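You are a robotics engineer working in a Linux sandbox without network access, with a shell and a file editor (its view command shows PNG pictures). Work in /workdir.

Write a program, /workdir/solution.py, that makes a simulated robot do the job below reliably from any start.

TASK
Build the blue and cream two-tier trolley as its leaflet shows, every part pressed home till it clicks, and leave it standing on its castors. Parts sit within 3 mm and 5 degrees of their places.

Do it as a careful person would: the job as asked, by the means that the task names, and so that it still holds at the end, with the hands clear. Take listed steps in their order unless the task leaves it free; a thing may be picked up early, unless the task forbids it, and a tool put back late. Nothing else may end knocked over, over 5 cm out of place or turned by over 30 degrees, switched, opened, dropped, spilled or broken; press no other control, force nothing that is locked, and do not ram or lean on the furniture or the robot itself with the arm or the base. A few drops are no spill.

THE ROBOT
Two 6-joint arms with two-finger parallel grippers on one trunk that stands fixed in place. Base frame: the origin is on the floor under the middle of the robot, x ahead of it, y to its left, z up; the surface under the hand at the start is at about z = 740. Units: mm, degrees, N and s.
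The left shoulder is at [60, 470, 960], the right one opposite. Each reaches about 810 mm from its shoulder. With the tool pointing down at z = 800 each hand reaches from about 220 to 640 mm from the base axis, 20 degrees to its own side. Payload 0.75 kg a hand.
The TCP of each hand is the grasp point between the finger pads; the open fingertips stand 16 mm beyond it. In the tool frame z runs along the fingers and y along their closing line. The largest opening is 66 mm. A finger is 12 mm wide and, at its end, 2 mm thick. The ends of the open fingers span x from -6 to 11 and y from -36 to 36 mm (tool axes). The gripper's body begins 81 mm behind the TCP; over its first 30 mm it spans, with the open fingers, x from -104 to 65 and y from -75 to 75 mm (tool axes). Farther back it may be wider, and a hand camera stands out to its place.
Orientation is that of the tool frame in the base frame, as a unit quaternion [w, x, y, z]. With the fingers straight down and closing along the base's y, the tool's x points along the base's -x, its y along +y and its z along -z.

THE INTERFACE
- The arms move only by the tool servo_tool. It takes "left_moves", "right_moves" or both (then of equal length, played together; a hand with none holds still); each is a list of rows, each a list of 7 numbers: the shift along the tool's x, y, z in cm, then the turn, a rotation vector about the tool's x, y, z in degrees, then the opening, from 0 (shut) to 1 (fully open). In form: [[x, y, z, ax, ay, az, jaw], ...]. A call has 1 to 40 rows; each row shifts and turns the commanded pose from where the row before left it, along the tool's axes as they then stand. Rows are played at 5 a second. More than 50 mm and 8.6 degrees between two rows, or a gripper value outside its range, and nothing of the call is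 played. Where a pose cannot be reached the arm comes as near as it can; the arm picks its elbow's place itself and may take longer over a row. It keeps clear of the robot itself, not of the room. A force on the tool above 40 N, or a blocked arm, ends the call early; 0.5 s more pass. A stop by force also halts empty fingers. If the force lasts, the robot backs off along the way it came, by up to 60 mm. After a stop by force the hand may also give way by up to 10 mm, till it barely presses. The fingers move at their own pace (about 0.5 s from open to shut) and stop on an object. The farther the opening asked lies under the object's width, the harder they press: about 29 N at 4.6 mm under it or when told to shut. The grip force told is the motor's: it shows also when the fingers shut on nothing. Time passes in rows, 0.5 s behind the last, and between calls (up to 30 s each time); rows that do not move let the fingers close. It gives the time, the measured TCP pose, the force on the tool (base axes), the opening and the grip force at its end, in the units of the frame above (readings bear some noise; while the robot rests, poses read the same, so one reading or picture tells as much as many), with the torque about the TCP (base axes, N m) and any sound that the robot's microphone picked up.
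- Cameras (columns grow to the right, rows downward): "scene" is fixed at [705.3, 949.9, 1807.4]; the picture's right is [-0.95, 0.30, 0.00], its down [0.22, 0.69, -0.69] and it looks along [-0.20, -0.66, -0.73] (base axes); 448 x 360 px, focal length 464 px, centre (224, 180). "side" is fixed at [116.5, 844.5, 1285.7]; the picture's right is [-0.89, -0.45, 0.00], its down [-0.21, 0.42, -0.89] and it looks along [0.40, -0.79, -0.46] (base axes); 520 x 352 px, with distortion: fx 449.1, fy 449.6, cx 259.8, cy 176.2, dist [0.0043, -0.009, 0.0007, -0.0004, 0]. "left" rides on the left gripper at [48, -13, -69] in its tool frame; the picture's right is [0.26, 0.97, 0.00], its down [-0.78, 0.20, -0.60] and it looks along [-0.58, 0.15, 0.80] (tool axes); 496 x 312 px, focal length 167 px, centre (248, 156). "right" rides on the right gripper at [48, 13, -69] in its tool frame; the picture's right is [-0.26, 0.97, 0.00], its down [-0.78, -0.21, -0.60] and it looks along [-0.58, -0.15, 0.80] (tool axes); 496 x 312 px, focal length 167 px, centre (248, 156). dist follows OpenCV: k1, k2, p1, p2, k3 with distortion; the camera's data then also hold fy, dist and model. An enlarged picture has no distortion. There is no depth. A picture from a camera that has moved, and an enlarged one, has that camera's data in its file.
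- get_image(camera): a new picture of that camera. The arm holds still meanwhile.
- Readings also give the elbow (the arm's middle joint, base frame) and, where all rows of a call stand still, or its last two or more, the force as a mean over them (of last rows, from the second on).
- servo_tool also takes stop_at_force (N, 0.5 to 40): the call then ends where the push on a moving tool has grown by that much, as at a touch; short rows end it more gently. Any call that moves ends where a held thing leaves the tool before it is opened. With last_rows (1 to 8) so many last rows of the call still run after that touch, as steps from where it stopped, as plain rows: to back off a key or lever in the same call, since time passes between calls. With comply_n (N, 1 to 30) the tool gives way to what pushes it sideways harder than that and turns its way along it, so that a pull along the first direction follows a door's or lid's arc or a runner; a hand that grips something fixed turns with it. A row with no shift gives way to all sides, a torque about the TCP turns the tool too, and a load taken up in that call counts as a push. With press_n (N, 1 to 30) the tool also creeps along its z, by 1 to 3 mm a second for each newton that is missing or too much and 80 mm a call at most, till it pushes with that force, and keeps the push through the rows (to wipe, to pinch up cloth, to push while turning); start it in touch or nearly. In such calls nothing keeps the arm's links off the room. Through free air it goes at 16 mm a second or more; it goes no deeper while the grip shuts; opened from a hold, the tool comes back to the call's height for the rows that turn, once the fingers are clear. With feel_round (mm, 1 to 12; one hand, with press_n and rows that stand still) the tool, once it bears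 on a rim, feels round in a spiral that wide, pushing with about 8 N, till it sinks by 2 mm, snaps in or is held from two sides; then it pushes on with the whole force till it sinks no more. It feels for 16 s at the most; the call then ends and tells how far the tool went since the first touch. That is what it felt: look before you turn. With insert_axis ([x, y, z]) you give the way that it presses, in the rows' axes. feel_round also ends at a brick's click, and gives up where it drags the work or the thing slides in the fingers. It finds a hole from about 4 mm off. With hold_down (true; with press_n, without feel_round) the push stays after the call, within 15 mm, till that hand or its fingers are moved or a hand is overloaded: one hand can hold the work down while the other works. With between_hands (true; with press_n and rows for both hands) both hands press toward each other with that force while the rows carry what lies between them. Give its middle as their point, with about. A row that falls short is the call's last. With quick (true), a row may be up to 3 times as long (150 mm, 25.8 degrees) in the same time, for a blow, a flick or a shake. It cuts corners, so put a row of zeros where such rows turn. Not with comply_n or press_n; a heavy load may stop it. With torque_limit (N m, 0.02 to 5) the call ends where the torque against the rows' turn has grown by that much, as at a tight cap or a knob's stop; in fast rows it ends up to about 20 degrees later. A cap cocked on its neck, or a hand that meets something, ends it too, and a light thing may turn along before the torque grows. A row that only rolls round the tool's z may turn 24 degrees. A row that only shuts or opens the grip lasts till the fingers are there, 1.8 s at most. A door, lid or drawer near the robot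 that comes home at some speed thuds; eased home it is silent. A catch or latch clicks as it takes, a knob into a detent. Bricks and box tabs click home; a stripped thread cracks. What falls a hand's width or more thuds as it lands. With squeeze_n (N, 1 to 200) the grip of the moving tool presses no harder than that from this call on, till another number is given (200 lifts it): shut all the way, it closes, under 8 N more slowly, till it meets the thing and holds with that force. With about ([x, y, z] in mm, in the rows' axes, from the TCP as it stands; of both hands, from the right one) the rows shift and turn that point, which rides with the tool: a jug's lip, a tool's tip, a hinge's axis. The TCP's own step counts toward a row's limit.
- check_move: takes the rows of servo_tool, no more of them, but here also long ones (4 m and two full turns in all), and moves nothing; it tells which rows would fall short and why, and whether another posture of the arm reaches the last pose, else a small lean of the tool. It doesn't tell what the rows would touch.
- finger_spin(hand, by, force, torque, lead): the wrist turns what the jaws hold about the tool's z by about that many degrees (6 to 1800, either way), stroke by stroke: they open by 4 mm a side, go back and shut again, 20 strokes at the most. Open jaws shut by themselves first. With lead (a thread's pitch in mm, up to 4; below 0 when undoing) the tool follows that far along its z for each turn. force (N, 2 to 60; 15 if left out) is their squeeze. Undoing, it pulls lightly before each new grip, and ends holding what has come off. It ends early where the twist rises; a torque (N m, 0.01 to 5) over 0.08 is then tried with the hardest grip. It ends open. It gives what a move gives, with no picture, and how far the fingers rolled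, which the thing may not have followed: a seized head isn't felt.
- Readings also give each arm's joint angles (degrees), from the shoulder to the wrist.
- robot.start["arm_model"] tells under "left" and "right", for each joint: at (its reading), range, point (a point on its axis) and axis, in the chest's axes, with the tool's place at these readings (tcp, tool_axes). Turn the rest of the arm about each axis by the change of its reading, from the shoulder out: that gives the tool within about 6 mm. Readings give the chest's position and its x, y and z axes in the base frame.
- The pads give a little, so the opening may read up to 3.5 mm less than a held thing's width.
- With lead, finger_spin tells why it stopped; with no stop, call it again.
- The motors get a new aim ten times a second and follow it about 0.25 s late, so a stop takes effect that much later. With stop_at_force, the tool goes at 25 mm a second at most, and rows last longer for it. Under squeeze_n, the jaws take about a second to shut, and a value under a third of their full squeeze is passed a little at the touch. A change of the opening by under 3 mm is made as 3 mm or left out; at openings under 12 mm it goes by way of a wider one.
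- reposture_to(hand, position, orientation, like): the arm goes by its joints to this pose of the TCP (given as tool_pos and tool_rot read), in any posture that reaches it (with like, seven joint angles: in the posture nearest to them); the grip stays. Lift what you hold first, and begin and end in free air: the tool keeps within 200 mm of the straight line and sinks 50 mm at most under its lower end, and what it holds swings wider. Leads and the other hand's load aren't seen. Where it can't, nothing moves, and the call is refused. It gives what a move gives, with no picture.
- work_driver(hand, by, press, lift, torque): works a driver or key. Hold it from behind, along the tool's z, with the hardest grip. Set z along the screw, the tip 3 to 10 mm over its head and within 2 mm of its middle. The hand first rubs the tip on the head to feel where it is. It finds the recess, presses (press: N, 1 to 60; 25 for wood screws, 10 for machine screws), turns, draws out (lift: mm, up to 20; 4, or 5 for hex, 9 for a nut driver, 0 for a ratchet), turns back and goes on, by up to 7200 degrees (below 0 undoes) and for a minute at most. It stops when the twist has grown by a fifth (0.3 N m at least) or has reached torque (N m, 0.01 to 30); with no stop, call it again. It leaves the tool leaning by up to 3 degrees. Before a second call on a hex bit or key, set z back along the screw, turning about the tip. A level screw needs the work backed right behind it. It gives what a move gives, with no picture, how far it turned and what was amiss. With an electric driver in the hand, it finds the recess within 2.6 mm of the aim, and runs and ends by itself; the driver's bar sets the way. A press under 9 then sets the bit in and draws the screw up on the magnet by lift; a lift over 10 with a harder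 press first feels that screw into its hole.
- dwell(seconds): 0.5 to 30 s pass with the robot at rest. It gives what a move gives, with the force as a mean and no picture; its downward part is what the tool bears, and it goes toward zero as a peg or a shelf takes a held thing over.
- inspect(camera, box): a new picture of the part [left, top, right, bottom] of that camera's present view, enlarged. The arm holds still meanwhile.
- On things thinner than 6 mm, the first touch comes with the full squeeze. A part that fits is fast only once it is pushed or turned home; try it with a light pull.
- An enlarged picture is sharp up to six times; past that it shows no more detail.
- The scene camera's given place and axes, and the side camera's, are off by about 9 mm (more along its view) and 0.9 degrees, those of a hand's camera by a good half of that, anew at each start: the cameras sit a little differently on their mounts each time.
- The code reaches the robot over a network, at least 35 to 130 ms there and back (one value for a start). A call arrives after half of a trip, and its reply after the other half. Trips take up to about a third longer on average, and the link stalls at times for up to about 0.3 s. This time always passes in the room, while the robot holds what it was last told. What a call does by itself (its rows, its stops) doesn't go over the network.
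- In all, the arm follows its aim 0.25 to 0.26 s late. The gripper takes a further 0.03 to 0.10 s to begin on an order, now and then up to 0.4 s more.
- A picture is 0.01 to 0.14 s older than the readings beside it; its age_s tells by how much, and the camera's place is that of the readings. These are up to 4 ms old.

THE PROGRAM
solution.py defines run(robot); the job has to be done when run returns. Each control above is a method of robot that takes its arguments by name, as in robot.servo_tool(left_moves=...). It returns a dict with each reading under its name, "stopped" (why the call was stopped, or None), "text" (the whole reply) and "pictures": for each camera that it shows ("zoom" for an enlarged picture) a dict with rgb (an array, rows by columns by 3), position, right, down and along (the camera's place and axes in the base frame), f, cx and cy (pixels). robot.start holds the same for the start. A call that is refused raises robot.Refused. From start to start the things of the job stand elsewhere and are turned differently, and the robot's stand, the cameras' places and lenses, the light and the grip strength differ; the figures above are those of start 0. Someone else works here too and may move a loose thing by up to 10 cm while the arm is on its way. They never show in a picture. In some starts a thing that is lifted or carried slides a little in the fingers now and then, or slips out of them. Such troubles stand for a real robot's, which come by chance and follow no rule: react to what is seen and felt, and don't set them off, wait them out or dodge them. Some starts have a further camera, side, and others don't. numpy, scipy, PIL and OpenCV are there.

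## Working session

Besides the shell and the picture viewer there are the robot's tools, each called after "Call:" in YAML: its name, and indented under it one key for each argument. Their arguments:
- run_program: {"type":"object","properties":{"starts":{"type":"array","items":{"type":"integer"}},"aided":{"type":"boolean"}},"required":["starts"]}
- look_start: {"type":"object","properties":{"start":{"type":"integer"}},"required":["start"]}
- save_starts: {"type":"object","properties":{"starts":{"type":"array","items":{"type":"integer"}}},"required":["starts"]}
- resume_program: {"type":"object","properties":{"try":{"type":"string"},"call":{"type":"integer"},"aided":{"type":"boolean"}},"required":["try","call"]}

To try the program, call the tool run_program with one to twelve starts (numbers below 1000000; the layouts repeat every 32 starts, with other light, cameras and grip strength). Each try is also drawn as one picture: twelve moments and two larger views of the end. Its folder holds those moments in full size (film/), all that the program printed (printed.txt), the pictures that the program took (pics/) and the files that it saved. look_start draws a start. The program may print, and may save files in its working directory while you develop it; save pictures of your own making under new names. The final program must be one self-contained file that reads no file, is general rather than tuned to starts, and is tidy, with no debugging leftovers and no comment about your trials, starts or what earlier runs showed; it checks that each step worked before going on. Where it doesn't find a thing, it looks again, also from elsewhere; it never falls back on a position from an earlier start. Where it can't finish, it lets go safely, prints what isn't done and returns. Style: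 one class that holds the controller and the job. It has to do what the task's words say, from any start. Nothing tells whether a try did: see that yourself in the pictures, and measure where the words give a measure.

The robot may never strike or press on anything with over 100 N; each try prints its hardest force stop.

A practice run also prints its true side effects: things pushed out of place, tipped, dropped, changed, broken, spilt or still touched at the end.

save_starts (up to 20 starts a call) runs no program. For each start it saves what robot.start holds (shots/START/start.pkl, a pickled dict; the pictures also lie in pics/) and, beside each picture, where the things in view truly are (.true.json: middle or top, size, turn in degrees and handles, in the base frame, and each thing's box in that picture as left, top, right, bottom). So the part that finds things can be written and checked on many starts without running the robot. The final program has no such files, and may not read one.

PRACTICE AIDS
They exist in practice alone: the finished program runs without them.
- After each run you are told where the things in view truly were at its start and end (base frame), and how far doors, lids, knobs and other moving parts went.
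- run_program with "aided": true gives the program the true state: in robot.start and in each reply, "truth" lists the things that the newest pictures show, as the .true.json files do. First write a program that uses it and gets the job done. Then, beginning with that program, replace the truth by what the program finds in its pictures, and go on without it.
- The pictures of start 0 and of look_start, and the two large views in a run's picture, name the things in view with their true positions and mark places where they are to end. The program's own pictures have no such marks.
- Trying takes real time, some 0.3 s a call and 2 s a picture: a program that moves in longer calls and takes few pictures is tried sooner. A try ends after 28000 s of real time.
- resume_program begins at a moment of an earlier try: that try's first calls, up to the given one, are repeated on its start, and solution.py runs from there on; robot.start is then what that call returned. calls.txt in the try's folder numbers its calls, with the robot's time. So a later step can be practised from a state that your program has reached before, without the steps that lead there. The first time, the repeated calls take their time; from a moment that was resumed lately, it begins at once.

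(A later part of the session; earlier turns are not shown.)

```bash
cd /workdir && cat src/50_control.py
```

```text
class TrolleyBuilder:
    """The controller of both arms and the job."""

    def __init__(self, robot):
        self.robot, self.reading = robot, robot.start
        self.arms = {hand: Record(
            shoulder=np.add(robot.start["arm_model"][hand]["point"][1], robot.start["chest position"]),
            offsets=np.zeros(6), base=np.eye(4), eye=camera_mount(hand), command=None, sense=np.ones(6),
            opening=OPENING, hold=None, inside=None, escape=None, load=NO_LOAD,
            gain=np.ones(3, np.float32)) for hand in HANDS}
        self.focal = robot.start["pictures"]["left"]["f"]
        self.solids, self.trays, self.parts = {"platform": box(np.eye(4), PLATFORM)}, {}, {}
        self.fitted = {kind: set() for kind in SHAPES}
        for hand, arm in self.arms.items():
            arm.base = shift(arm.shoulder)
            self.solids[hand] = box(shift(arm.shoulder - 100 * Z), [200, 200, 260])
        self.snaps, self.stacked, self.site, self.spots = 0, False, None, None
        self.relays, self.awkward = [], []  # where parts were laid down, and where they could not be reached
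        self.random, self.retries = np.random.default_rng(0), 0

    @staticmethod
    def expect(condition, trouble):
        if not condition:
            raise RuntimeError(trouble)

    # ------------------------------------------------------------ readings and kinematics

    def call(self, control, **arguments):
        self.reading = getattr(self.robot, control)(**arguments)
        for line in self.reading["text"].splitlines():
            if line.startswith("heard"):
                self.snaps += line.count("snap") + line.count("click") - line.count("pop")
        return not self.reading["stopped"]

    def joints(self, hand):
        """The joint readings, sharpened by the finer reading of the tool's place."""
        q = np.delete(self.reading[hand + "_joint angles"], 2) * JOINT_SIGN[hand]
        miss = self.reading[hand + "_tool_pos"] - self.arms[hand].shoulder - chain(q)[2][:3, 3]
        return q + np.linalg.pinv(jacobian(q, np.zeros(3)), 1e-2) @ miss

    def forward(self, hand, q):
        arm = self.arms[hand]
        return arm.base @ chain(q + arm.offsets)[2]

    def pose(self, hand):
        return self.forward(hand, self.joints(hand))

    def width(self, hand):
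        return self.reading[hand + "_grip_width"]

    def inverse(self, hand, T, near=None):
        """Joint angles for tool poses, with the wrist nearest to a posture; nan where there are none."""
        arm = self.arms[hand]
        near = self.joints(hand) if near is None else near
        both = np.array([unchain(inv(arm.base) @ T, flip) - arm.offsets for flip in (1, -1)])
        both[~allowed(both)] = np.nan
        way = np.nan_to_num(np.abs(both - near).sum(-1), nan=np.inf)
        return np.where((way[0] <= way[1])[..., None], both[0], both[1])

    # ------------------------------------------------------------ room

    def body(self, hand, q, opening=None, load=None):
        """Centres and radii of the spheres that cover the forearm, the hand and its load."""
        arm = self.arms[hand]
        spheres = np.r_[hand_spheres(hand, self.width(hand) if opening is None else opening),
                        arm.load if load is None else load]
        elbow, wrist, T = chain(q + arm.offsets)
        along = np.linspace(0, 1, 7)[:, None]
        forearm = place(arm.base, wrist[..., None, :] * (1 - along) + elbow[..., None, :] * along)
        return (np.concatenate([place(arm.base @ T, spheres[:, :3]), forearm], -2),
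                np.r_[spheres[:, 3], np.full(7, 45)])

    def room(self, hand, q, opening=None, load=None, ignore=()):
        """The gap that each posture leaves to the table, the things on it and the other arm."""
        gap = np.full(len(q), -np.inf)
        valid = ~np.isnan(q).any(-1)
        if not valid.any():
            return gap
        centres, radii = self.body(hand, q[valid], opening, load)
        least = np.full(centres.shape[:2], 100.0) if "table" in ignore else centres[..., 2] - TABLE + 3
        low, high = centres.min(0), centres.max(0)
        for name, solid in self.solids.items():
            close = box_distance(solid, (low + high) / 2) - norm(high - low) / 2 - radii < 30
            if name not in ignore and close.any():
                least[:, close] = np.minimum(least[:, close], box_distance(solid, centres[:, close]))
        if "arm" not in ignore:
            others, sizes = self.body(OTHER[hand], self.joints(OTHER[hand]))
            apart, index = cKDTree(others).query(centres[:, ::3], distance_upper_bound=150)
            least[:, ::3] = np.minimum(least[:, ::3], apart - np.r_[sizes, 0][index] - 25)
        gap[valid] = np.minimum((least - radii).min(-1), 30)
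        return gap

    def way_room(self, hand, a, b, margin):
        """Whether the straight way between two postures is free; its ends may be tighter."""
        steps = int(np.abs((b - a) * [3, 3, 2, 1, 1, 0.7]).max() / 4) + 3
        gap = self.room(hand, np.linspace(a, b, steps))
        ramp = np.arange(steps) * 2.0
        return (gap >= np.minimum(margin, np.minimum(gap[0] + ramp, gap[-1] + ramp[::-1]) - 2)).all()

    def detours(self, hand, q, margin):
        """Postures in free air that the arm can go to straight from q."""
        T = self.forward(hand, q)
        x, y, z, back = grid((0, -50), (0, 70 * SIDE[hand]), (0, 50, 140), (0, 90))[:, 1:]
        moves = frame(p=np.c_[x, y, z]) @ T @ shift(-np.outer(back, Z))
        if margin < 10:
            moves = np.r_[moves, shift(self.random.normal(size=(30, 3)) * 35) @ T @ frame(rot(self.random.normal(size=(30, 3)) * 10))]
        options = np.r_[self.inverse(hand, moves, q), [self.home(hand)],
                        q + self.random.normal(size=(20, 6)) * [15, 15, 15, 20, 25, 20] - [0, 20, 0, 0, 0, 0]]
        options = options[allowed(options) & (np.abs(options[:, 4]) > 10) & (self.room(hand, options) > margin / 2)]
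        return [via for via in options if self.way_room(hand, q, via, margin)]

    def route(self, hand, start, goal):
        """Postures that lead to the goal through free air, or None. It grows ways from both ends until two meet."""
        outward, inward, tried = [[start]], [[goal]], set()
        for margin in np.repeat([12, 6, 2, -2], 4):
            lengths = [np.array([norm(np.diff(way, axis=0)).sum() for way in ways]) for ways in (outward, inward)]
            gaps = norm(np.array([way[-1] for way in outward])[:, None] - [way[-1] for way in inward])
            order = zip(*np.unravel_index(np.argsort(np.add.outer(*lengths) + 1.2 * gaps, axis=None), gaps.shape))
            for a, b in [pair for pair in order if (*pair, margin) not in tried][:80]:
                tried.add((a, b, margin))
                if self.way_room(hand, outward[a][-1], inward[b][-1], margin):
                    return outward[a][1:] + inward[b][::-1]
            for ways in (outward, inward):
                way = ways[self.random.integers(len(ways))]
                ways += [way + [via] for via in self.detours(hand, way[-1], margin)]
        return None

    def effort(self, hand, ways):
        """The strain of following each way, a row of tool poses, with the better bend of the wrist."""
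        arm = self.arms[hand]
        return np.min([strain(unchain(inv(arm.base) @ ways, flip) - arm.offsets).max(-1) for flip in (1, -1)], 0)

    def plan(self, hand, ways, cost=0, margin=0, **room):
        """The best of several ways, each a row of tool poses, that the arm can follow; or None.

        The more often a step has failed, the more chance has a say.
        """
        arm = self.arms[hand]
        q = np.concatenate([unchain(inv(arm.base) @ ways, flip) - arm.offsets for flip in (1, -1)])
        cost = (np.tile(cost + 7 * self.retries * self.random.random(len(ways)), 2) + strain(q).max(1)
                + 0.02 * np.abs(q[:, 0] - self.joints(hand)).sum(1))
        cost[np.isnan(cost) | (np.abs(q - np.roll(q, 1, 1))[:, 1:] > 50).any((1, 2))] = np.inf
        order, best = np.argsort(cost)[:np.isfinite(cost).sum()], None
        for some in np.array_split(order, len(order) * q.shape[1] // 150 + 1):
            if len(some) == 0 or (best and cost[some[0]] > best.cost):
                break
            gap = self.room(hand, q[some].reshape(-1, 6), **room).reshape(len(some), -1) - margin
            tight = 20 * np.exp(-np.abs(gap.min(1)) / 3) + 20 * np.exp(-np.abs(gap[:, 0]) / 5)
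            total = np.where(gap.min(1) > 0, cost[some] + tight, np.inf)
            i = some[total.argmin()]
            if total.min() < (best.cost if best else np.inf):
                best = Record(hand=hand, index=i % len(ways), poses=ways[i % len(ways)], q=q[i], cost=total.min())
        return best

    # ------------------------------------------------------------ motion

    @staticmethod
    def home(hand):
        return np.array([-15.0 * SIDE[hand], -25, 105, 0, 85, 0])

    def swing(self, hand, q):
        """Goes straight through joint space, and so learns again what the arm is commanded to."""
        arm = self.arms[hand]
        sense = np.tanh((q - self.joints(hand)) / 0.3)
        command = command_for(q, sense)
        T = chain(command)[2]
        done = self.call("reposture_to", hand=hand, position=(T[:3, 3] + arm.shoulder).tolist(),
                         orientation=np.roll(Rotation.from_matrix(T[:3, :3]).as_quat(), 1).tolist(),
                         like=np.insert(command * JOINT_SIGN[hand], 2, 0).tolist())
        arm.command, arm.sense = command if done else None, sense
        return done

    def travel(self, hand, goal):
        """Takes the hand through free air to a posture. False if there is no way or something stopped it."""
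        pending = self.route(hand, self.joints(hand), goal)
        if not pending:
            legs = [self.route(hand, self.joints(hand), self.home(hand)), self.route(hand, self.home(hand), goal)]
            pending = all(legs) and legs[0] + legs[1]
        for _ in range(40 if pending else 0):
            try:
                if not self.swing(hand, pending[0]):
                    break
                pending.pop(0)
                if not pending:
                    return True
            except self.robot.Refused:
                start = self.joints(hand)
                share = min((0.5, 0.35, 0.65), key=lambda s: abs(start[4] + s * (pending[0] - start)[4]) < 12)
                pending.insert(0, start + share * (pending[0] - start))
        return False

    def park(self, *hands):
        """Takes the hands out of the way; if one is hemmed in, it goes after the other."""
        for hand in hands * 2:
            if np.abs(self.joints(hand) - self.home(hand)).max() > 5:
                self.travel(hand, self.home(hand))
        self.expect(all(np.abs(self.joints(hand) - self.home(hand)).max() < 10 for hand in hands), "an arm is hemmed in")

    def play(self, commands, **options):
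        """Plays equally long lists of joint commands, each from the arm's present one. False if stopped."""
        q = np.array([[self.arms[hand].command, *commands[hand]] for hand in commands])
        needed = np.r_[True, (np.abs(np.diff(q, axis=1))[..., :3] > 0.1).any((0, 2))] | (np.arange(q.shape[1]) % 2 == 0)
        needed[-1] = True
        aims = chain(q[:, needed])[2]
        steps = inv(aims[:, :-1]) @ aims[:, 1:]
        turns = norm(rotvec(steps[..., :3, :3].reshape(-1, 3, 3))).reshape(steps.shape[:2])
        parts = np.maximum(turns / 5, norm(steps[..., :3, 3]) / 25).max(0).astype(int) + 1
        rows = {}
        for hand, moves in zip(commands, steps):
            pieces = [np.r_[[np.eye(4)], between(np.eye(4), move, n)] for move, n in zip(moves, parts)]
            moves = np.concatenate([inv(p[:-1]) @ p[1:] for p in pieces] + [[np.eye(4)] * 2])
            rows[hand] = np.c_[moves[:, :3, 3] / 10, rotvec(moves[:, :3, :3]),
                               np.full(len(moves), self.arms[hand].opening / OPENING)].tolist()
        done = all(self.call("servo_tool", **{h + "_moves": rows[h][first:first + 40] for h in rows}, **options)
                   for first in range(0, parts.sum() + 2, 40))
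        for hand in commands:
            self.arms[hand].command = commands[hand][-1] if done else None
        return done

    def follow(self, paths, forces=None, point=None, **options):
        """Takes one or both hands through equally long lists of poses. False if the call was stopped.

        With forces, a point of the tool exerts one of them at each pose. Wherever a joint turns round,
        a row of its own first takes up the joint's friction. Poses beyond the reach are drawn in.
        """
        commands = {}
        for hand, poses in paths.items():
            arm, q = self.arms[hand], self.joints(hand)
            if arm.command is None:
                self.swing(hand, q)
            last, drift = arm.command, np.clip(arm.command - command_for(q, arm.sense), -1.5, 1.5)
            commands[hand] = []
            for i, T in enumerate(inv(arm.base) @ poses):
                wrist = place(T, -HAND * Z)
                T = shift(unit(wrist) * min(REACH - norm(wrist), 0)) @ T
                goal = min((unchain(T, flip) - arm.offsets for flip in (1, -1)), key=lambda g: np.abs(g - q).sum())
                sense = np.where(np.abs(goal - q) > STILL, np.sign(goal - q), arm.sense)
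                load = 0 if forces is None else torques(goal + arm.offsets, point, forces[i])
                before, after = command_for(goal, arm.sense, load) + drift, command_for(goal, sense, load) + drift
                commands[hand] += [last + after - before, after]
                last, q, arm.sense = after, goal, sense
        return self.play(commands, **options)

    def glide(self, goals, step=10, **options):
        """Moves one or both hands along straight lines, by about step mm a row."""
        ways = [inv(self.pose(hand)) @ T for hand, T in goals.items()]
        n = int(max(max(norm(T[:3, 3]) / step, norm(rotvec(T[:3, :3])) / 4) for T in ways)) + 1
        return self.follow({hand: between(self.pose(hand), T, n) for hand, T in goals.items()}, **options)

    def eased(self, hand, T, point, weights):
        """A pose that brings a point of the tool to its place at T, and spares the stiff joints a reversal.

        The weights tell how many mm a degree about each of the tool's axes is worth.
        """
        q = self.joints(hand)
        moves = inv(self.pose(hand)) @ np.r_[self.forward(hand, q + 0.01 * np.eye(6)), [T]]
        effects = np.c_[place(moves, point) - point, rotvec(moves[:, :3, :3]) * weights]
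        options = []
        for free in product((1, 0), repeat=3):
            J = effects[:6].T / 0.01 * [*free, 1, 1, 1]
            change = np.linalg.solve(J.T @ J + 0.02 * np.eye(6), J.T @ effects[6])
            turned = (change * self.arms[hand].sense < -STILL)[:3]
            options.append((norm(J @ change - effects[6]) ** 2 + turned @ [0.4, 1.2, 1.2], change))
        return self.forward(hand, q + min(options, key=lambda option: option[0])[1])

    def creep(self, hand, poses, point, weights=0.6):
        """Takes a point of the tool through close poses, with a fresh reading before each."""
        return all(self.follow({hand: [self.eased(hand, T, point, weights)]}, comply_n=30) for T in poses)

    def settle(self, hand, T, point=np.zeros(3), tolerance=0.4, weights=0.6):
        """Glides to a pose in free air and corrects what is left over. False if it doesn't get there."""
        def miss():
            left = inv(T) @ self.pose(hand)
            return np.hypot(norm(place(left, point) - point), weights / 2 * norm(rotvec(left[:3, :3])))

        if miss() > 4 and not self.glide({hand: T}, 6, comply_n=30):
            return False
        for _ in range(5):
            if not tolerance < miss() < 15 or not self.creep(hand, [T], point, weights):
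                break
        return miss() < 5

    def grip(self, hands, opening, **options):
        """Opens or shuts the fingers of a hand, or of several, to an opening in mm."""
        hands = [hands] if hands in HANDS else hands
        for hand in hands:
            self.arms[hand].opening = opening
        self.call("servo_tool", **{h + "_moves": [[0] * 6 + [opening / OPENING]] * 2 for h in hands}, **options)

    # ------------------------------------------------------------ looking

    def picture(self, hand, target=None, size=None):
        """A picture from a hand; with a target, enlarged to take in size mm around it."""
        self.call("dwell", seconds=0.5)
        q = self.joints(hand)
        T = self.forward(hand, q) @ self.arms[hand].eye
        if target is None:
            reply = self.robot.get_image(camera=hand)
        else:
            p = place(inv(T), target)
            half = IMAGE_SIZE / 2 * np.clip(size * self.focal / p[2] / IMAGE_SIZE[1], 1 / 6, 1)
            middle = np.clip(IMAGE_SIZE / 2 + self.focal * p[:2] / p[2], half, IMAGE_SIZE - half)
            reply = self.robot.inspect(camera=hand, box=[int(v) for v in (*middle - half, *middle + half)])
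        shot = reply["pictures"][hand if target is None else "zoom"]
        return Record(rgb=shot["rgb"] * self.arms[hand].gain, f=shot["f"], centre=np.array([shot["cx"], shot["cy"]]),
                      T=T, q=q, hand=hand, fingers=[(self.pose(each), self.width(each)) for each in HANDS])

    def covered(self, view, names=()):
        """The pixels that show a finger or one of the named solids."""
        mask = np.zeros(view.rgb.shape[:2], np.uint8)
        for (tool, opening), side, sections in product(view.fingers, (1, -1), zip(FINGER, FINGER[1:])):
            points = place(tool, [[x, side * (opening / 2 + y), z] for z, *span, thick in sections
                                  for x, y in product(span, (-1, thick))])
            if place(inv(view.T), points)[:, 2].max() > 40:
                paint(mask, project(view, points))
        for name in set(names) & set(self.solids):
            ends = corners(self.solids[name], 1)
            points = (ends[:, None, None] + (ends[:, None] - ends[:, None, None]) * np.linspace(0, 1, 12)[:, None])
            points = points.reshape(-1, 3)
            points = points[place(inv(view.T), points)[:, 2] > 40]
            if len(points):
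                paint(mask, project(view, points))
        return mask > 0

    def hidden(self, hand, eyes, target, ignore=()):
        """Whether a solid or the other hand stands between each eye and the target."""
        way = unit(eyes - target)[:, None] * np.arange(10, 150, 5)[:, None] + target
        centres, radii = self.body(OTHER[hand], self.joints(OTHER[hand]), load=NO_LOAD)
        blocked = (norm(way[:, :, None] - centres) < radii).any((1, 2))
        for name, solid in self.solids.items():
            if name not in ignore:
                blocked |= (box_distance(solid, way) < 4).any(1)
        return blocked

    def viewpoints(self, hand, target, distance, direction=Z, ignore=(), avoid=()):
        """Yields free postures whose camera sees the target from about that direction and distance."""
        arm = self.arms[hand]
        bearing = heading(target - arm.shoulder)
        yaw, tilt, roll, far = grid(range(-90, 91, 30), (-30, -15, 0, 15, 30, 45, 60), (-60, -30, 0, 30, 60),
                                    (1, 1.3, 1.7))
        R = pointing(bearing + yaw, tilt, roll)
        sight = R @ unit([-0.25, 0.08 * SIDE[hand], 0.97])
        eyes = target - sight * (distance * far)[:, None]
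        q = self.inverse(hand, frame(R, eyes - R @ arm.eye[:3, 3]))
        cost = (np.degrees(np.arccos(np.clip(-sight @ unit(direction), -1, 1))) + 50 * (far - 1)
                + 0.04 * np.abs(q - self.joints(hand)).sum(1) + 0.08 * np.abs(q[:, 3]) + 200 * (np.abs(q[:, 4]) < 15))
        for view in avoid:
            cost += 90 * np.clip(1 - norm(unit(view.T[:3, 3] - target) + sight) / 0.65, 0, 1)
        order = np.argsort(cost)[:np.isfinite(cost).sum()]
        for some in np.array_split(order, len(order) // 40 + 1):
            good = some[(self.room(hand, q[some]) > 20) & ~self.hidden(hand, eyes[some], target, ignore)]
            yield from q[good[:1]]

    def look(self, hand, target, distance, size=None, **wishes):
        """Goes to a viewpoint and takes a picture there; None if it gets to none."""
        for _, q in zip(range(3), self.viewpoints(hand, np.asarray(target, float), distance, **wishes)):
            if self.travel(hand, q):
                return self.picture(hand, target if size else None, size)
        return None

    def look_round(self, count, hand, target, distance, size=None, **wishes):
        """Up to so many pictures of a target, from different sides."""
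        views = []
        for _ in range(count):
            view = self.look(hand, target, distance, size, avoid=views, **wishes)
            views += [view] if view else []
        return views
```

```bash
cd /workdir && sed -n 1,400p src/70_handle.py
```

```text
    # ------------------------------------------------------------ taking and leaving

    def holds(self, hand):
        """Whether the fingers stand as far apart as their hold should keep them."""
        hold = self.arms[hand].hold
        return hold is not None and HOLDS[hold][1] < self.width(hand) < HOLDS[hold][2]

    def laden(self, hand):
        """Whether the shut fingers have anything at all between them."""
        return self.arms[hand].hold is not None and self.width(hand) > HOLDS["wall"][1]

    def carry(self, hand, posture):
        self.expect(self.travel(hand, posture) and self.laden(hand), f"the {hand} hand lost its load or met something")

    def set_out(self, way, hold):
        """Opens the fingers for a hold and goes to the beginning of a planned way."""
        self.expect(way, f"a {hold} can't be reached")
        self.grip(way.hand, HOLDS[hold][0])
        self.expect(self.travel(way.hand, way.q[0]), "the arm met something")

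    def close_in(self, goals, hold):
        """Takes one or both hands to their goals and shuts them."""
        for hand, T in goals.items():
            self.expect(self.settle(hand, T, PAD, 0.6), "the fingers met something")
        self.grip(list(goals), 0)
        for hand in goals:
            self.arms[hand].hold = hold
        self.note("took", hold, [self.width(hand) for hand in goals])
        self.expect(all(map(self.holds, goals)), f"the fingers missed the {hold}")

    def let_go(self, hands, back=45):
        """Opens the fingers of a hand, or of both, a little and draws them back."""
        hands = [hands] if hands in HANDS else hands
        if self.arms[hands[0]].hold:
            self.grip(hands, min(max(HOLDS[self.arms[hands[0]].hold][0], self.width(hands[0]) + 12), OPENING))
        for arm in map(self.arms.get, hands):
            arm.hold, arm.inside, arm.escape, arm.load = None, None, None, NO_LOAD
        self.glide({hand: self.pose(hand) @ shift(-Z * back) for hand in hands})

    def plan_grasp(self, hand, name, hold, then=None, margin=0):
        """The best way to take a part; then may list ways, in poses of the part, of which one is to follow."""
        poses, cost, inside = grasps(hold, self.parts[name].T)
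        inside = np.broadcast_to(inside, poses.shape)
        if then is not None:
            cost = cost + self.effort(hand, then @ inv(inside)[:, None, None]).min(1)
            cost += np.maximum(30 + 50 * inside[:, 2, 2], 0)
        if then is not None and hold == "cap":  # level fingers would land on the rim before the cap is home
            cost += np.interp(inside[:, 2, 2], [-0.4, -0.16], [0, 30], right=np.inf)
        way = self.plan(hand, approach(poses), cost, margin, opening=HOLDS[hold][0], ignore=[name, "arm"])
        if way:
            way.hold, way.inside = hold, inside[way.index]
        return way

    def best_grasp(self, name, holds, taker, **then):
        """The best way for either hand, rather the taker, to take a part by one of the holds; or None."""
        for margin in (0, -3, -7):
            ways = [way for hand in HANDS for hold in holds if (way := self.plan_grasp(hand, name, hold, then.get(hand), margin))]
            self.note("grasps", self.parts[name].point, taker, [(way.hand, way.hold, int(way.cost)) for way in ways])
            if ways:
                return min(ways, key=lambda way: way.cost + 30 * (way.hold == "stem") + 150 * (way.hand != taker))
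        return None

    def keep_grip(self, hand, goal, inside):
        """Notes how a part lies in the fingers, which were meant to be at the goal and have centred it."""
        miss = inv(self.pose(hand)) @ goal
        self.arms[hand].inside = frame(about(1, rotvec(miss[:3, :3])[1]), miss[:3, 3] * [1, 0, 1]) @ inside

    def keep_load(self, hand):
        """Makes what a hand holds count in its need for room."""
        arm = self.arms[hand]
        self.expect(self.holds(hand), f"the load slipped out of the {hand} hand")
        spheres = np.array(LOADS.get(arm.hold, LOADS.get(KINDS.get(arm.hold))))
        arm.load = np.c_[place(arm.inside, spheres[:, :3]), spheres[:, 3]]

    def take(self, name, way):
        """Picks up a part by a planned way, if a last look shows it where it was."""
        hand, part = way.hand, self.parts[name]
        self.park(OTHER[hand])
        self.set_out(way, way.hold)
        view = self.read(self.picture(hand, part.point, 90), part.kind)
        self.note("last look", part.kind, agreement([view], part.T, part.kind), support([view], part.T, part.kind), way.cost, way.q[-1])
        self.expect(agreement([view], part.T, part.kind) > 0.3, f"the {part.kind} has moved")
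        self.close_in({hand: way.poses[-1]}, way.hold)
        self.keep_grip(hand, way.poses[-1], way.inside)
        self.forget(name)
        self.lift(hand)

    def lift(self, hand):
        """Raises a part from the table: straight up or, where something overhangs it, back along the tool."""
        def tightness(T):
            return np.clip(4 - self.room(hand, self.inverse(hand, between(tool, T, 6)), ignore=["table", "arm"]), 0, 30).sum()

        tool = self.pose(hand)
        self.keep_load(hand)
        ends = [shift(Z * up) @ tool @ shift(-Z * back) for up, back in ((55, 0), (25, 40), (3, 60))]
        self.note("lift", [int(tightness(T)) for T in ends])
        self.glide({hand: min(ends, key=tightness)})
        self.keep_load(hand)

    def watch(self, hand):
        """Has the other hand measure how a part has come to lie in the fingers. False if it isn't to be made out."""
        arm, tool = self.arms[hand], self.pose(hand)
        T, kind = tool @ arm.inside, KINDS[arm.hold]
        side = tool[:3, 1] * np.sign(tool[:3, 1] @ (self.arms[OTHER[hand]].shoulder - T[:3, 3]))
        direction = unit((side + (0.4 if kind == "tube" else 1.5) * tool[:3, 2]) * [1, 1, 0]) + 0.6 * Z
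        views = self.look_round(kind == "tube", OTHER[hand], tool[:3, 3], 220, direction=direction, ignore=self.trays)
        for view in views:
            view.covered = self.covered(view)
            slide, moved = slipped(view, T, tool @ shift(PAD / 2))
            self.note("slide", slide, rotvec((inv(tool) @ moved @ inv(arm.inside))[:3, :3]))
            T = moved if abs(slide) > 15 or norm(moved[:3, 2] - T[:3, 2]) > 0.12 else T
        views += self.look_round(2, OTHER[hand], place(T, Z * 8), 180, 80, direction=direction, ignore=self.trays)
        self.park(OTHER[hand])
        if views:
            for view in views:
                view.covered = self.covered(view)
            if kind == "tube":
                T, score = track_tube(views, T, tool @ shift(PAD / 2))
            else:
                T, score = track(views, T, kind, frame(T[:3, :3].T @ tool[:3, :3]))
            self.note("watch", kind, len(views), score, (inv(tool) @ T)[:3, 3] - arm.inside[:3, 3], rotvec((inv(tool) @ T @ inv(arm.inside))[:3, :3]))
            for view in views: view.tube, view.was, view.kind = T, tool @ arm.inside, kind  # note
            if score < 0.28:
                return False
            arm.inside = inv(tool) @ T
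            self.keep_load(hand)
        return True

    def receive(self, hand, hold, grips, extra):
        """Shuts a hand on the part that the other holds out. True if it has the part as planned."""
        def part():
            return self.pose(OTHER[hand]) @ self.arms[OTHER[hand]].inside

        self.grip(hand, HOLDS[hold][0])
        way = self.plan(hand, approach(part() @ grips, (90, 0)), extra, ignore=["arm"])
        self.expect(way and self.travel(hand, way.q[0]), "the hands can't meet")
        grip = grips[way.index]
        self.settle(hand, part() @ grip @ shift(-Z * 30), PAD, 1.5)
        self.settle(hand, part() @ grip, PAD, 0.6)
        self.note("taker", way.cost, way.q[-1], place(inv(self.pose(hand)) @ part() @ grip, PAD) - PAD)
        if norm(place(self.pose(hand), PAD) - place(part() @ grip, PAD)) > 3:
            return False
        self.grip(hand, 0)
        self.arms[hand].hold = hold
        self.note("handed", self.width(hand), place(inv(self.pose(hand)) @ part() @ grip, PAD) - PAD, rotvec((inv(self.pose(hand)) @ part() @ grip)[:3, :3]))
        if self.holds(hand):
            self.keep_grip(hand, part() @ grip, inv(grip))
        return self.holds(hand)

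    def hand_over(self, giver, hold, grips, extra, turns):
        """Passes a part to the other hand.

        The grips are tool poses in the part's axes, each with an extra cost; turns are ways to hold the part out.
        """
        taker = OTHER[giver]
        x, y, index = grid((330, 380, 430), (-80, 0, 80), range(len(turns)))
        meetings = frame(turns[index.astype(int)], np.c_[x, y, 0 * x + TABLE + 170])
        cost = (self.effort(taker, approach(meetings[:, None] @ grips, (90, 0))) + extra).min(1) + np.abs(y) / 20
        self.park(taker)
        way = self.plan(giver, meetings[:, None] @ inv(self.arms[giver].inside), cost, margin=15, ignore=["arm"])
        self.expect(way, "the hands can't meet")
        self.note("meet", meetings[way.index][:3, 3], meetings[way.index][:3, 2], way.cost, way.q[-1])
        self.carry(giver, way.q[0])
        for _ in range(3):
            if self.receive(taker, hold, grips, extra):
                self.let_go(giver, 80)
                return self.keep_load(taker)
            self.let_go(taker, 80)
            self.expect(self.watch(giver), "a part isn't where it was in the fingers")
        raise RuntimeError("a part could not be handed over")

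    def clearance(self, points, ignore=()):
        """How far points on the table are from the nearest solid."""
        return np.min([box_distance(solid, points + Z * up) for name, solid in self.solids.items()
                       for up in (3, 20, 50) if name not in ignore], 0)

    def free_places(self, hand, taker, kind, away):
        """Frames on the table where one hand may lay a part for the taker to get, and their costs."""
        half, pitch, along = LYING[kind]
        spots = self.spots[norm(self.spots - self.arms[hand].shoulder) < 720]
        if away:
            spots = spots[~self.crowding(spots, 75)]
        worth = (np.minimum(self.clearance(spots), 70) - norm(spots - self.pose(hand)[:3, 3]) / 30
                 - np.maximum(norm(spots - self.arms[taker].shoulder) - 540, 0) / 3
                 - np.maximum(norm(spots - self.arms[hand].shoulder) - 560, 0) / 5
                 - sum(np.maximum(50 - norm(spots - point), 0) for point in self.relays))
        spot, yaw = grid(np.argsort(-worth)[:120:3], range(0, 360, 20)).astype(int)
        places = frame(about(2, yaw), spots[spot])
        line = place(places, np.outer(np.linspace(-half, half, 7), X))
        off_table = cKDTree(self.spots).query(line)[0].max(1) > 40
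        cost = 3 * np.maximum(30 - self.clearance(line).min(1), 0) + 300 * off_table - worth[spot]
        again = places[:, None] @ fingers(pitch, np.array([0, 180]), [along, 0, 6])
        q = self.inverse(taker, again.reshape(-1, 4, 4), self.home(taker))
        free = self.room(taker, q, 26, NO_LOAD, ["arm", "table"]) > 6
        return places, cost + np.minimum(np.where(free, strain(q), np.inf).reshape(-1, 2).min(1), 100)

    def lay_down(self, hand, taker, away=False):
        """Lays a held part on a free place where the taker can get it well; if asked, away from the trolley's site."""
        arm, kind = self.arms[hand], KINDS[self.arms[hand].hold]
        places, cost = self.free_places(hand, taker, kind, away)
        moves, extra = lowering(arm.hold, arm.inside)
        ways = (places[:, None, None] @ moves @ inv(arm.inside)).reshape(-1, *moves.shape[1:])
        way = self.plan(hand, ways, (cost[:, None] + extra).ravel(), opening=HOLDS[arm.hold][0], load=NO_LOAD)
        self.expect(way, "there is no free place on the table")
        spot = places[way.index // len(extra)] @ shift(Z * TUBE_HEIGHTS[1]) @ turn(1, 90)
        self.note("lay", spot[:3, 3], heading(spot[:3, 2]), way.cost, way.q[-1])
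        self.carry(hand, way.q[0])
        self.settle(hand, way.poses[1], tolerance=1.5)
        self.follow({hand: np.concatenate([between(a, b, 3) for a, b in zip(way.poses[1:], way.poses[2:])])})
        self.let_go(hand)
        self.relays.append(spot[:3, 3])
        self.register(kind, spot[:3, 3], spot @ shift(-MIDDLE[kind]) if kind == "tube" else None)

    def shifting_holds(self, part):
        if part.kind == "cap":
            return ["cap", "lump"]
        holds = ["wheel"] * int(abs(part.T[2, 1]) < 0.6 and len(self.relays) % 4 < 3) + ["stem"] * int(slope(part.T) < 40)
        return holds + ["disc"] * int(abs(part.T[2, 1]) >= 0.6) or ["wheel"]

    def shift_part(self, name, taker, away=False):
        """Moves a castor or cap to where the taker can get it well, or else a neighbour that hems it in.

        If asked, the taker's own hand lays it away from the trolley's site. Returns the hand that moved something, if any.
        """
        point = self.parts[name].point
        near = sorted((norm(self.parts[other].point - point), other) for other in self.measured())
        for apart, name in (pair for pair in near if pair[0] < 90):
            taker = self.nearer(point) if apart else taker
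            if way := self.best_grasp(name, self.shifting_holds(self.parts[name]), taker):
                break
        else:
            self.awkward.append(point)
            return None
        self.take(name, way)
        hand = way.hand
        if hand != taker and way.hold == "stem" and len(self.relays) > 1:
            self.pass_castor(hand)
            hand = taker
        self.lay_down(hand, taker, away and hand == taker)
        return hand

    # ------------------------------------------------------------ pressing parts home

    def push(self, goals, point, forces):
        """Presses ever harder down on a point of one tool or both, which are to end at the goals.

        True if something clicked.
        """
        snaps, loads, aims = self.snaps, {}, {}
        for hand, T in goals.items():
            q = self.joints(hand)
            self.swing(hand, q)
            loads[hand], aims[hand] = torques(q + self.arms[hand].offsets, point, -Z), place(T, point)
        for force in forces:
            commands = {}
            for hand, T in goals.items():
                q = self.inverse(hand, frame(T[:3, :3], aims[hand]) @ shift(-point))
                commands[hand] = [command_for(q, np.clip(loads[hand] / 0.08, -1, 1), force * loads[hand])]
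            if np.isnan(list(commands.values())).any() or any(self.arms[hand].command is None for hand in goals):
                break
            self.play(commands)
            misses = np.array([place(self.pose(hand), point) - place(T, point) for hand, T in goals.items()])
            aims = {hand: aims[hand] - 0.6 * miss * [1, 1, 0] for hand, miss in zip(goals, misses)}
            self.note("push", force, [0, 0], *misses, [self.reading[hand + "_ft_force"] for hand in goals])
            if self.snaps > snaps or misses[:, 2].min() < -5 or norm(misses[:, :2]).max() > 10:
                break
        for hand in goals:
            self.swing(hand, self.joints(hand))
        return self.snaps > snaps

    def press(self, points):
        """Presses down on a point of the trolley for each hand, with shut fingers."""
        goals = {}
        self.park(*HANDS)
        for hand, point in points.items():
            yaw, tilt, roll = grid(range(0, 360, 20), range(0, 41, 10), (0, 90, 180, 270))
            poses = frame(pointing(yaw, tilt, roll), point) @ shift(-PAD)
            way = self.plan(hand, shift(np.outer([60, 10], Z)) @ poses[:, None], tilt / 3 + 10 * (roll % 180 == 0), 3,
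                            opening=0, ignore=self.trolley())
            self.expect(way, "a place to press can't be reached")
            self.note("press", tilt[way.index], roll[way.index], way.cost, way.q[-1])
            self.grip(hand, 0)
            self.expect(self.travel(hand, way.q[0]) and self.settle(hand, way.poses[1], PAD, 1), "the hand met something")
            goals[hand] = poses[way.index]
        self.glide(goals, 3)
        self.push({hand: shift(-2 * Z) @ T for hand, T in goals.items()}, PAD, PUSHES["tray" if len(goals) > 1 else "cap"])
        self.glide({hand: shift(Z * 60) @ self.pose(hand) for hand in goals})

    def recheck(self, name, hand):
        """Has a hand measure a tray again, and parks it."""
        self.expect(self.locate_tray(name, self.trays[name], hand), f"the {name} tray is not to be seen")
        self.park(hand)

    def socket(self, kind, corner):
        """The mouth of the socket for a part."""
        return place(self.trays[FITTED[kind][0]], SOCKETS[corner] + Z * TRAY[2] * (kind != "castor"))

    def hook_ways(self, hand, kind, corner, yaws):
        """Poses of a part on its way into a socket, from above it to home, for each yaw and way to lean.

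        It leans along the arm, which is stiff that way and gives way sideways.
        """
        along, up, lean, _ = np.r_[[HOOKS[kind][0] + [0, 30, 0, 0]], HOOKS[kind], [[0, -SEAT[kind], 0, 0]]].T
        mouth, ways = self.socket(kind, corner), []
        toward = unit((self.arms[hand].shoulder - mouth) * [1, 1, 0])
        for ahead in (toward,) if kind == "castor" else (toward, -toward):
            path = frame(rot(np.outer(lean, np.cross(Z, ahead))), mouth + np.outer(along, ahead) + np.outer(up, Z))
            ways.append(path @ turn(2, yaws)[:, None])
        return np.concatenate(ways)

    def plan_insertion(self, hand, kind, ways, inside, cost=0):
        return self.plan(hand, ways[:, [0, 1, 8, 11, -1]] @ inv(inside), cost, margin=0 if kind == "tube" else -2,
                         opening=HOLDS["hood" if kind == "castor" else kind][0], load=NO_LOAD)

    def insert(self, hand, kind, corner, yaws=YAWS):
        """Hooks the leaning part's low edge into a socket that faces up, rights the part and presses it home."""
        arm, tray = self.arms[hand], FITTED[kind][0]
        for attempt in range(3 if kind == "cap" else 6):
            self.park(OTHER[hand])
            ways = self.hook_ways(hand, kind, corner, yaws)
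            cost = 22 * (np.arange(len(ways)) >= len(yaws)) + 8 * attempt * self.random.random(len(ways))
            way = self.plan_insertion(hand, kind, ways, arm.inside, cost)
            self.expect(way, f"a {kind}'s socket can't be reached")
            self.note("insert", kind, corner, way.index, way.cost, way.q[-1])
            self.carry(hand, way.q[0])
            self.expect(self.locate_tray(tray, self.trays[tray], OTHER[hand]), f"the {tray} tray is not to be seen")
            planned = arm.inside
            self.expect(self.watch(hand), f"the {kind} isn't where it was in the fingers")
            if norm(place(planned @ inv(arm.inside), -80 * Z) + 80 * Z) > 20:
                continue
            mouth, path = self.socket(kind, corner), self.hook_ways(hand, kind, corner, yaws)[way.index]
            poses, tip, snaps = path @ inv(arm.inside), arm.inside[:3, 3], self.snaps
            self.expect(self.settle(hand, poses[1], tip, 0.7) and self.holds(hand), f"the {kind} slipped or met something")
            self.follow({hand: poses[2:-1]}, np.outer(HOOKS[kind][1:, 3], -Z), tip)
            gone = place(self.pose(hand), tip) - mouth
            self.note("hooked", gone, self.width(hand))
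            along = shift(gone * [1, 1, 0])
            if self.snaps > snaps or gone[2] < -4.5 and self.push({hand: along @ poses[-1]}, tip, PUSHES[kind]):
                self.fitted[kind].add(corner)
                self.relays.clear()
                self.set_tray(tray, along @ self.trays[tray])
                return self.let_go(hand)
            self.swing(hand, self.joints(hand))
            self.glide({hand: shift(Z * (mouth[2] + 35 - place(self.pose(hand), tip)[2])) @ self.pose(hand)}, 5)
        raise RuntimeError(f"a {kind} didn't click")

    # ------------------------------------------------------------ the castors

    def fetch_castor(self, hand):
        """Picks up a castor by its stem, with the wheel hanging down."""
        for _ in range(6):
            name = self.find("castor", hand)
            T = self.parts[name].T
            way = 20 < slope(T) < 42 and T[2, 0] < -0.7 and self.plan_grasp(hand, name, "stem")
            if way and way.cost < 70 + 30 * len(self.relays):
                return self.take(name, way)
            self.shift_part(name, hand)
        raise RuntimeError("no castor could be taken by its stem")

    def pass_castor(self, giver, extra=0):
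        """One hand holds a castor out by its stem, and the other takes it across the hood."""
        yaw, tilt = grid(-SIDE[giver] * np.arange(30, 151, 15), (45, 59))
        self.hand_over(giver, "hood", HOOD_GRIPS, extra + 60 * (1 + HOOD_GRIPS[:, 2, 2]), about(2, yaw) @ about(1, tilt))

    def make_way(self, hand, ways):
        """Measures, and if need be moves, the loose parts that keep the fingers from a castor's ways into its socket."""
        for _ in range(4):
            near = [name for name in self.loose("castor") + self.loose("cap")
                    if box_distance(self.solids[name], ways[0, -1, :3, 3]) < 50]
            if not near or any(self.plan_insertion(hand, "castor", ways, inv(grip)) for grip in HOOD_GRIPS[:2]):
                return
            name = max(near, key=lambda name: (self.parts[name].T is None, self.parts[name].kind == "castor"))
            known, name = self.parts[name].T is not None, self.examine(name, hand)
            if known and name:
                self.shift_part(name, hand, True)

    def fit_castor(self, corner):
        """Presses a castor into the upturned blue tray; the near ones trail toward the robot."""
        if corner in self.fitted["castor"]:
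            return
        hand = self.nearer(self.socket("castor", corner))
        trails = YAWS if SOCKETS[corner, 1] > 0 else np.array([heading(-self.trays["blue"][:3, 1])])
        ways = self.hook_ways(hand, "castor", corner, trails)
        self.make_way(hand, ways)
        self.fetch_castor(OTHER[hand])
        self.pass_castor(OTHER[hand], self.effort(hand, ways[:, [0, -1]] @ HOOD_GRIPS[:, None, None]).min(1))
        self.insert(hand, "castor", corner, trails)

    # ------------------------------------------------------------ turning the tray over

    def choose_site(self):
        """Where the trolley is to stand: within reach of both hands and clear of the other things."""
        x, y = grid(range(400, 561, 5), range(-160, 101, 5))
        sites = frame(about(2, 90), np.c_[x, y, 0 * x + TABLE + CASTOR_HEIGHT])
        outline = place(sites, flat(grid(np.linspace(-149, 149, 21), np.linspace(-88, 88, 11)).T, 5 - CASTOR_HEIGHT))
        gaps = {name: box_distance(solid, outline).min(1) for name, solid in self.solids.items()
                if name not in self.trolley() + self.loose("castor") + self.loose("cap")}
        elbow_room = np.min([gap for name, gap in gaps.items() if name not in BLOCKS], 0)
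        reach = np.max([norm(place(sites, SOCKETS[corner]) - self.arms[hand].shoulder)
```

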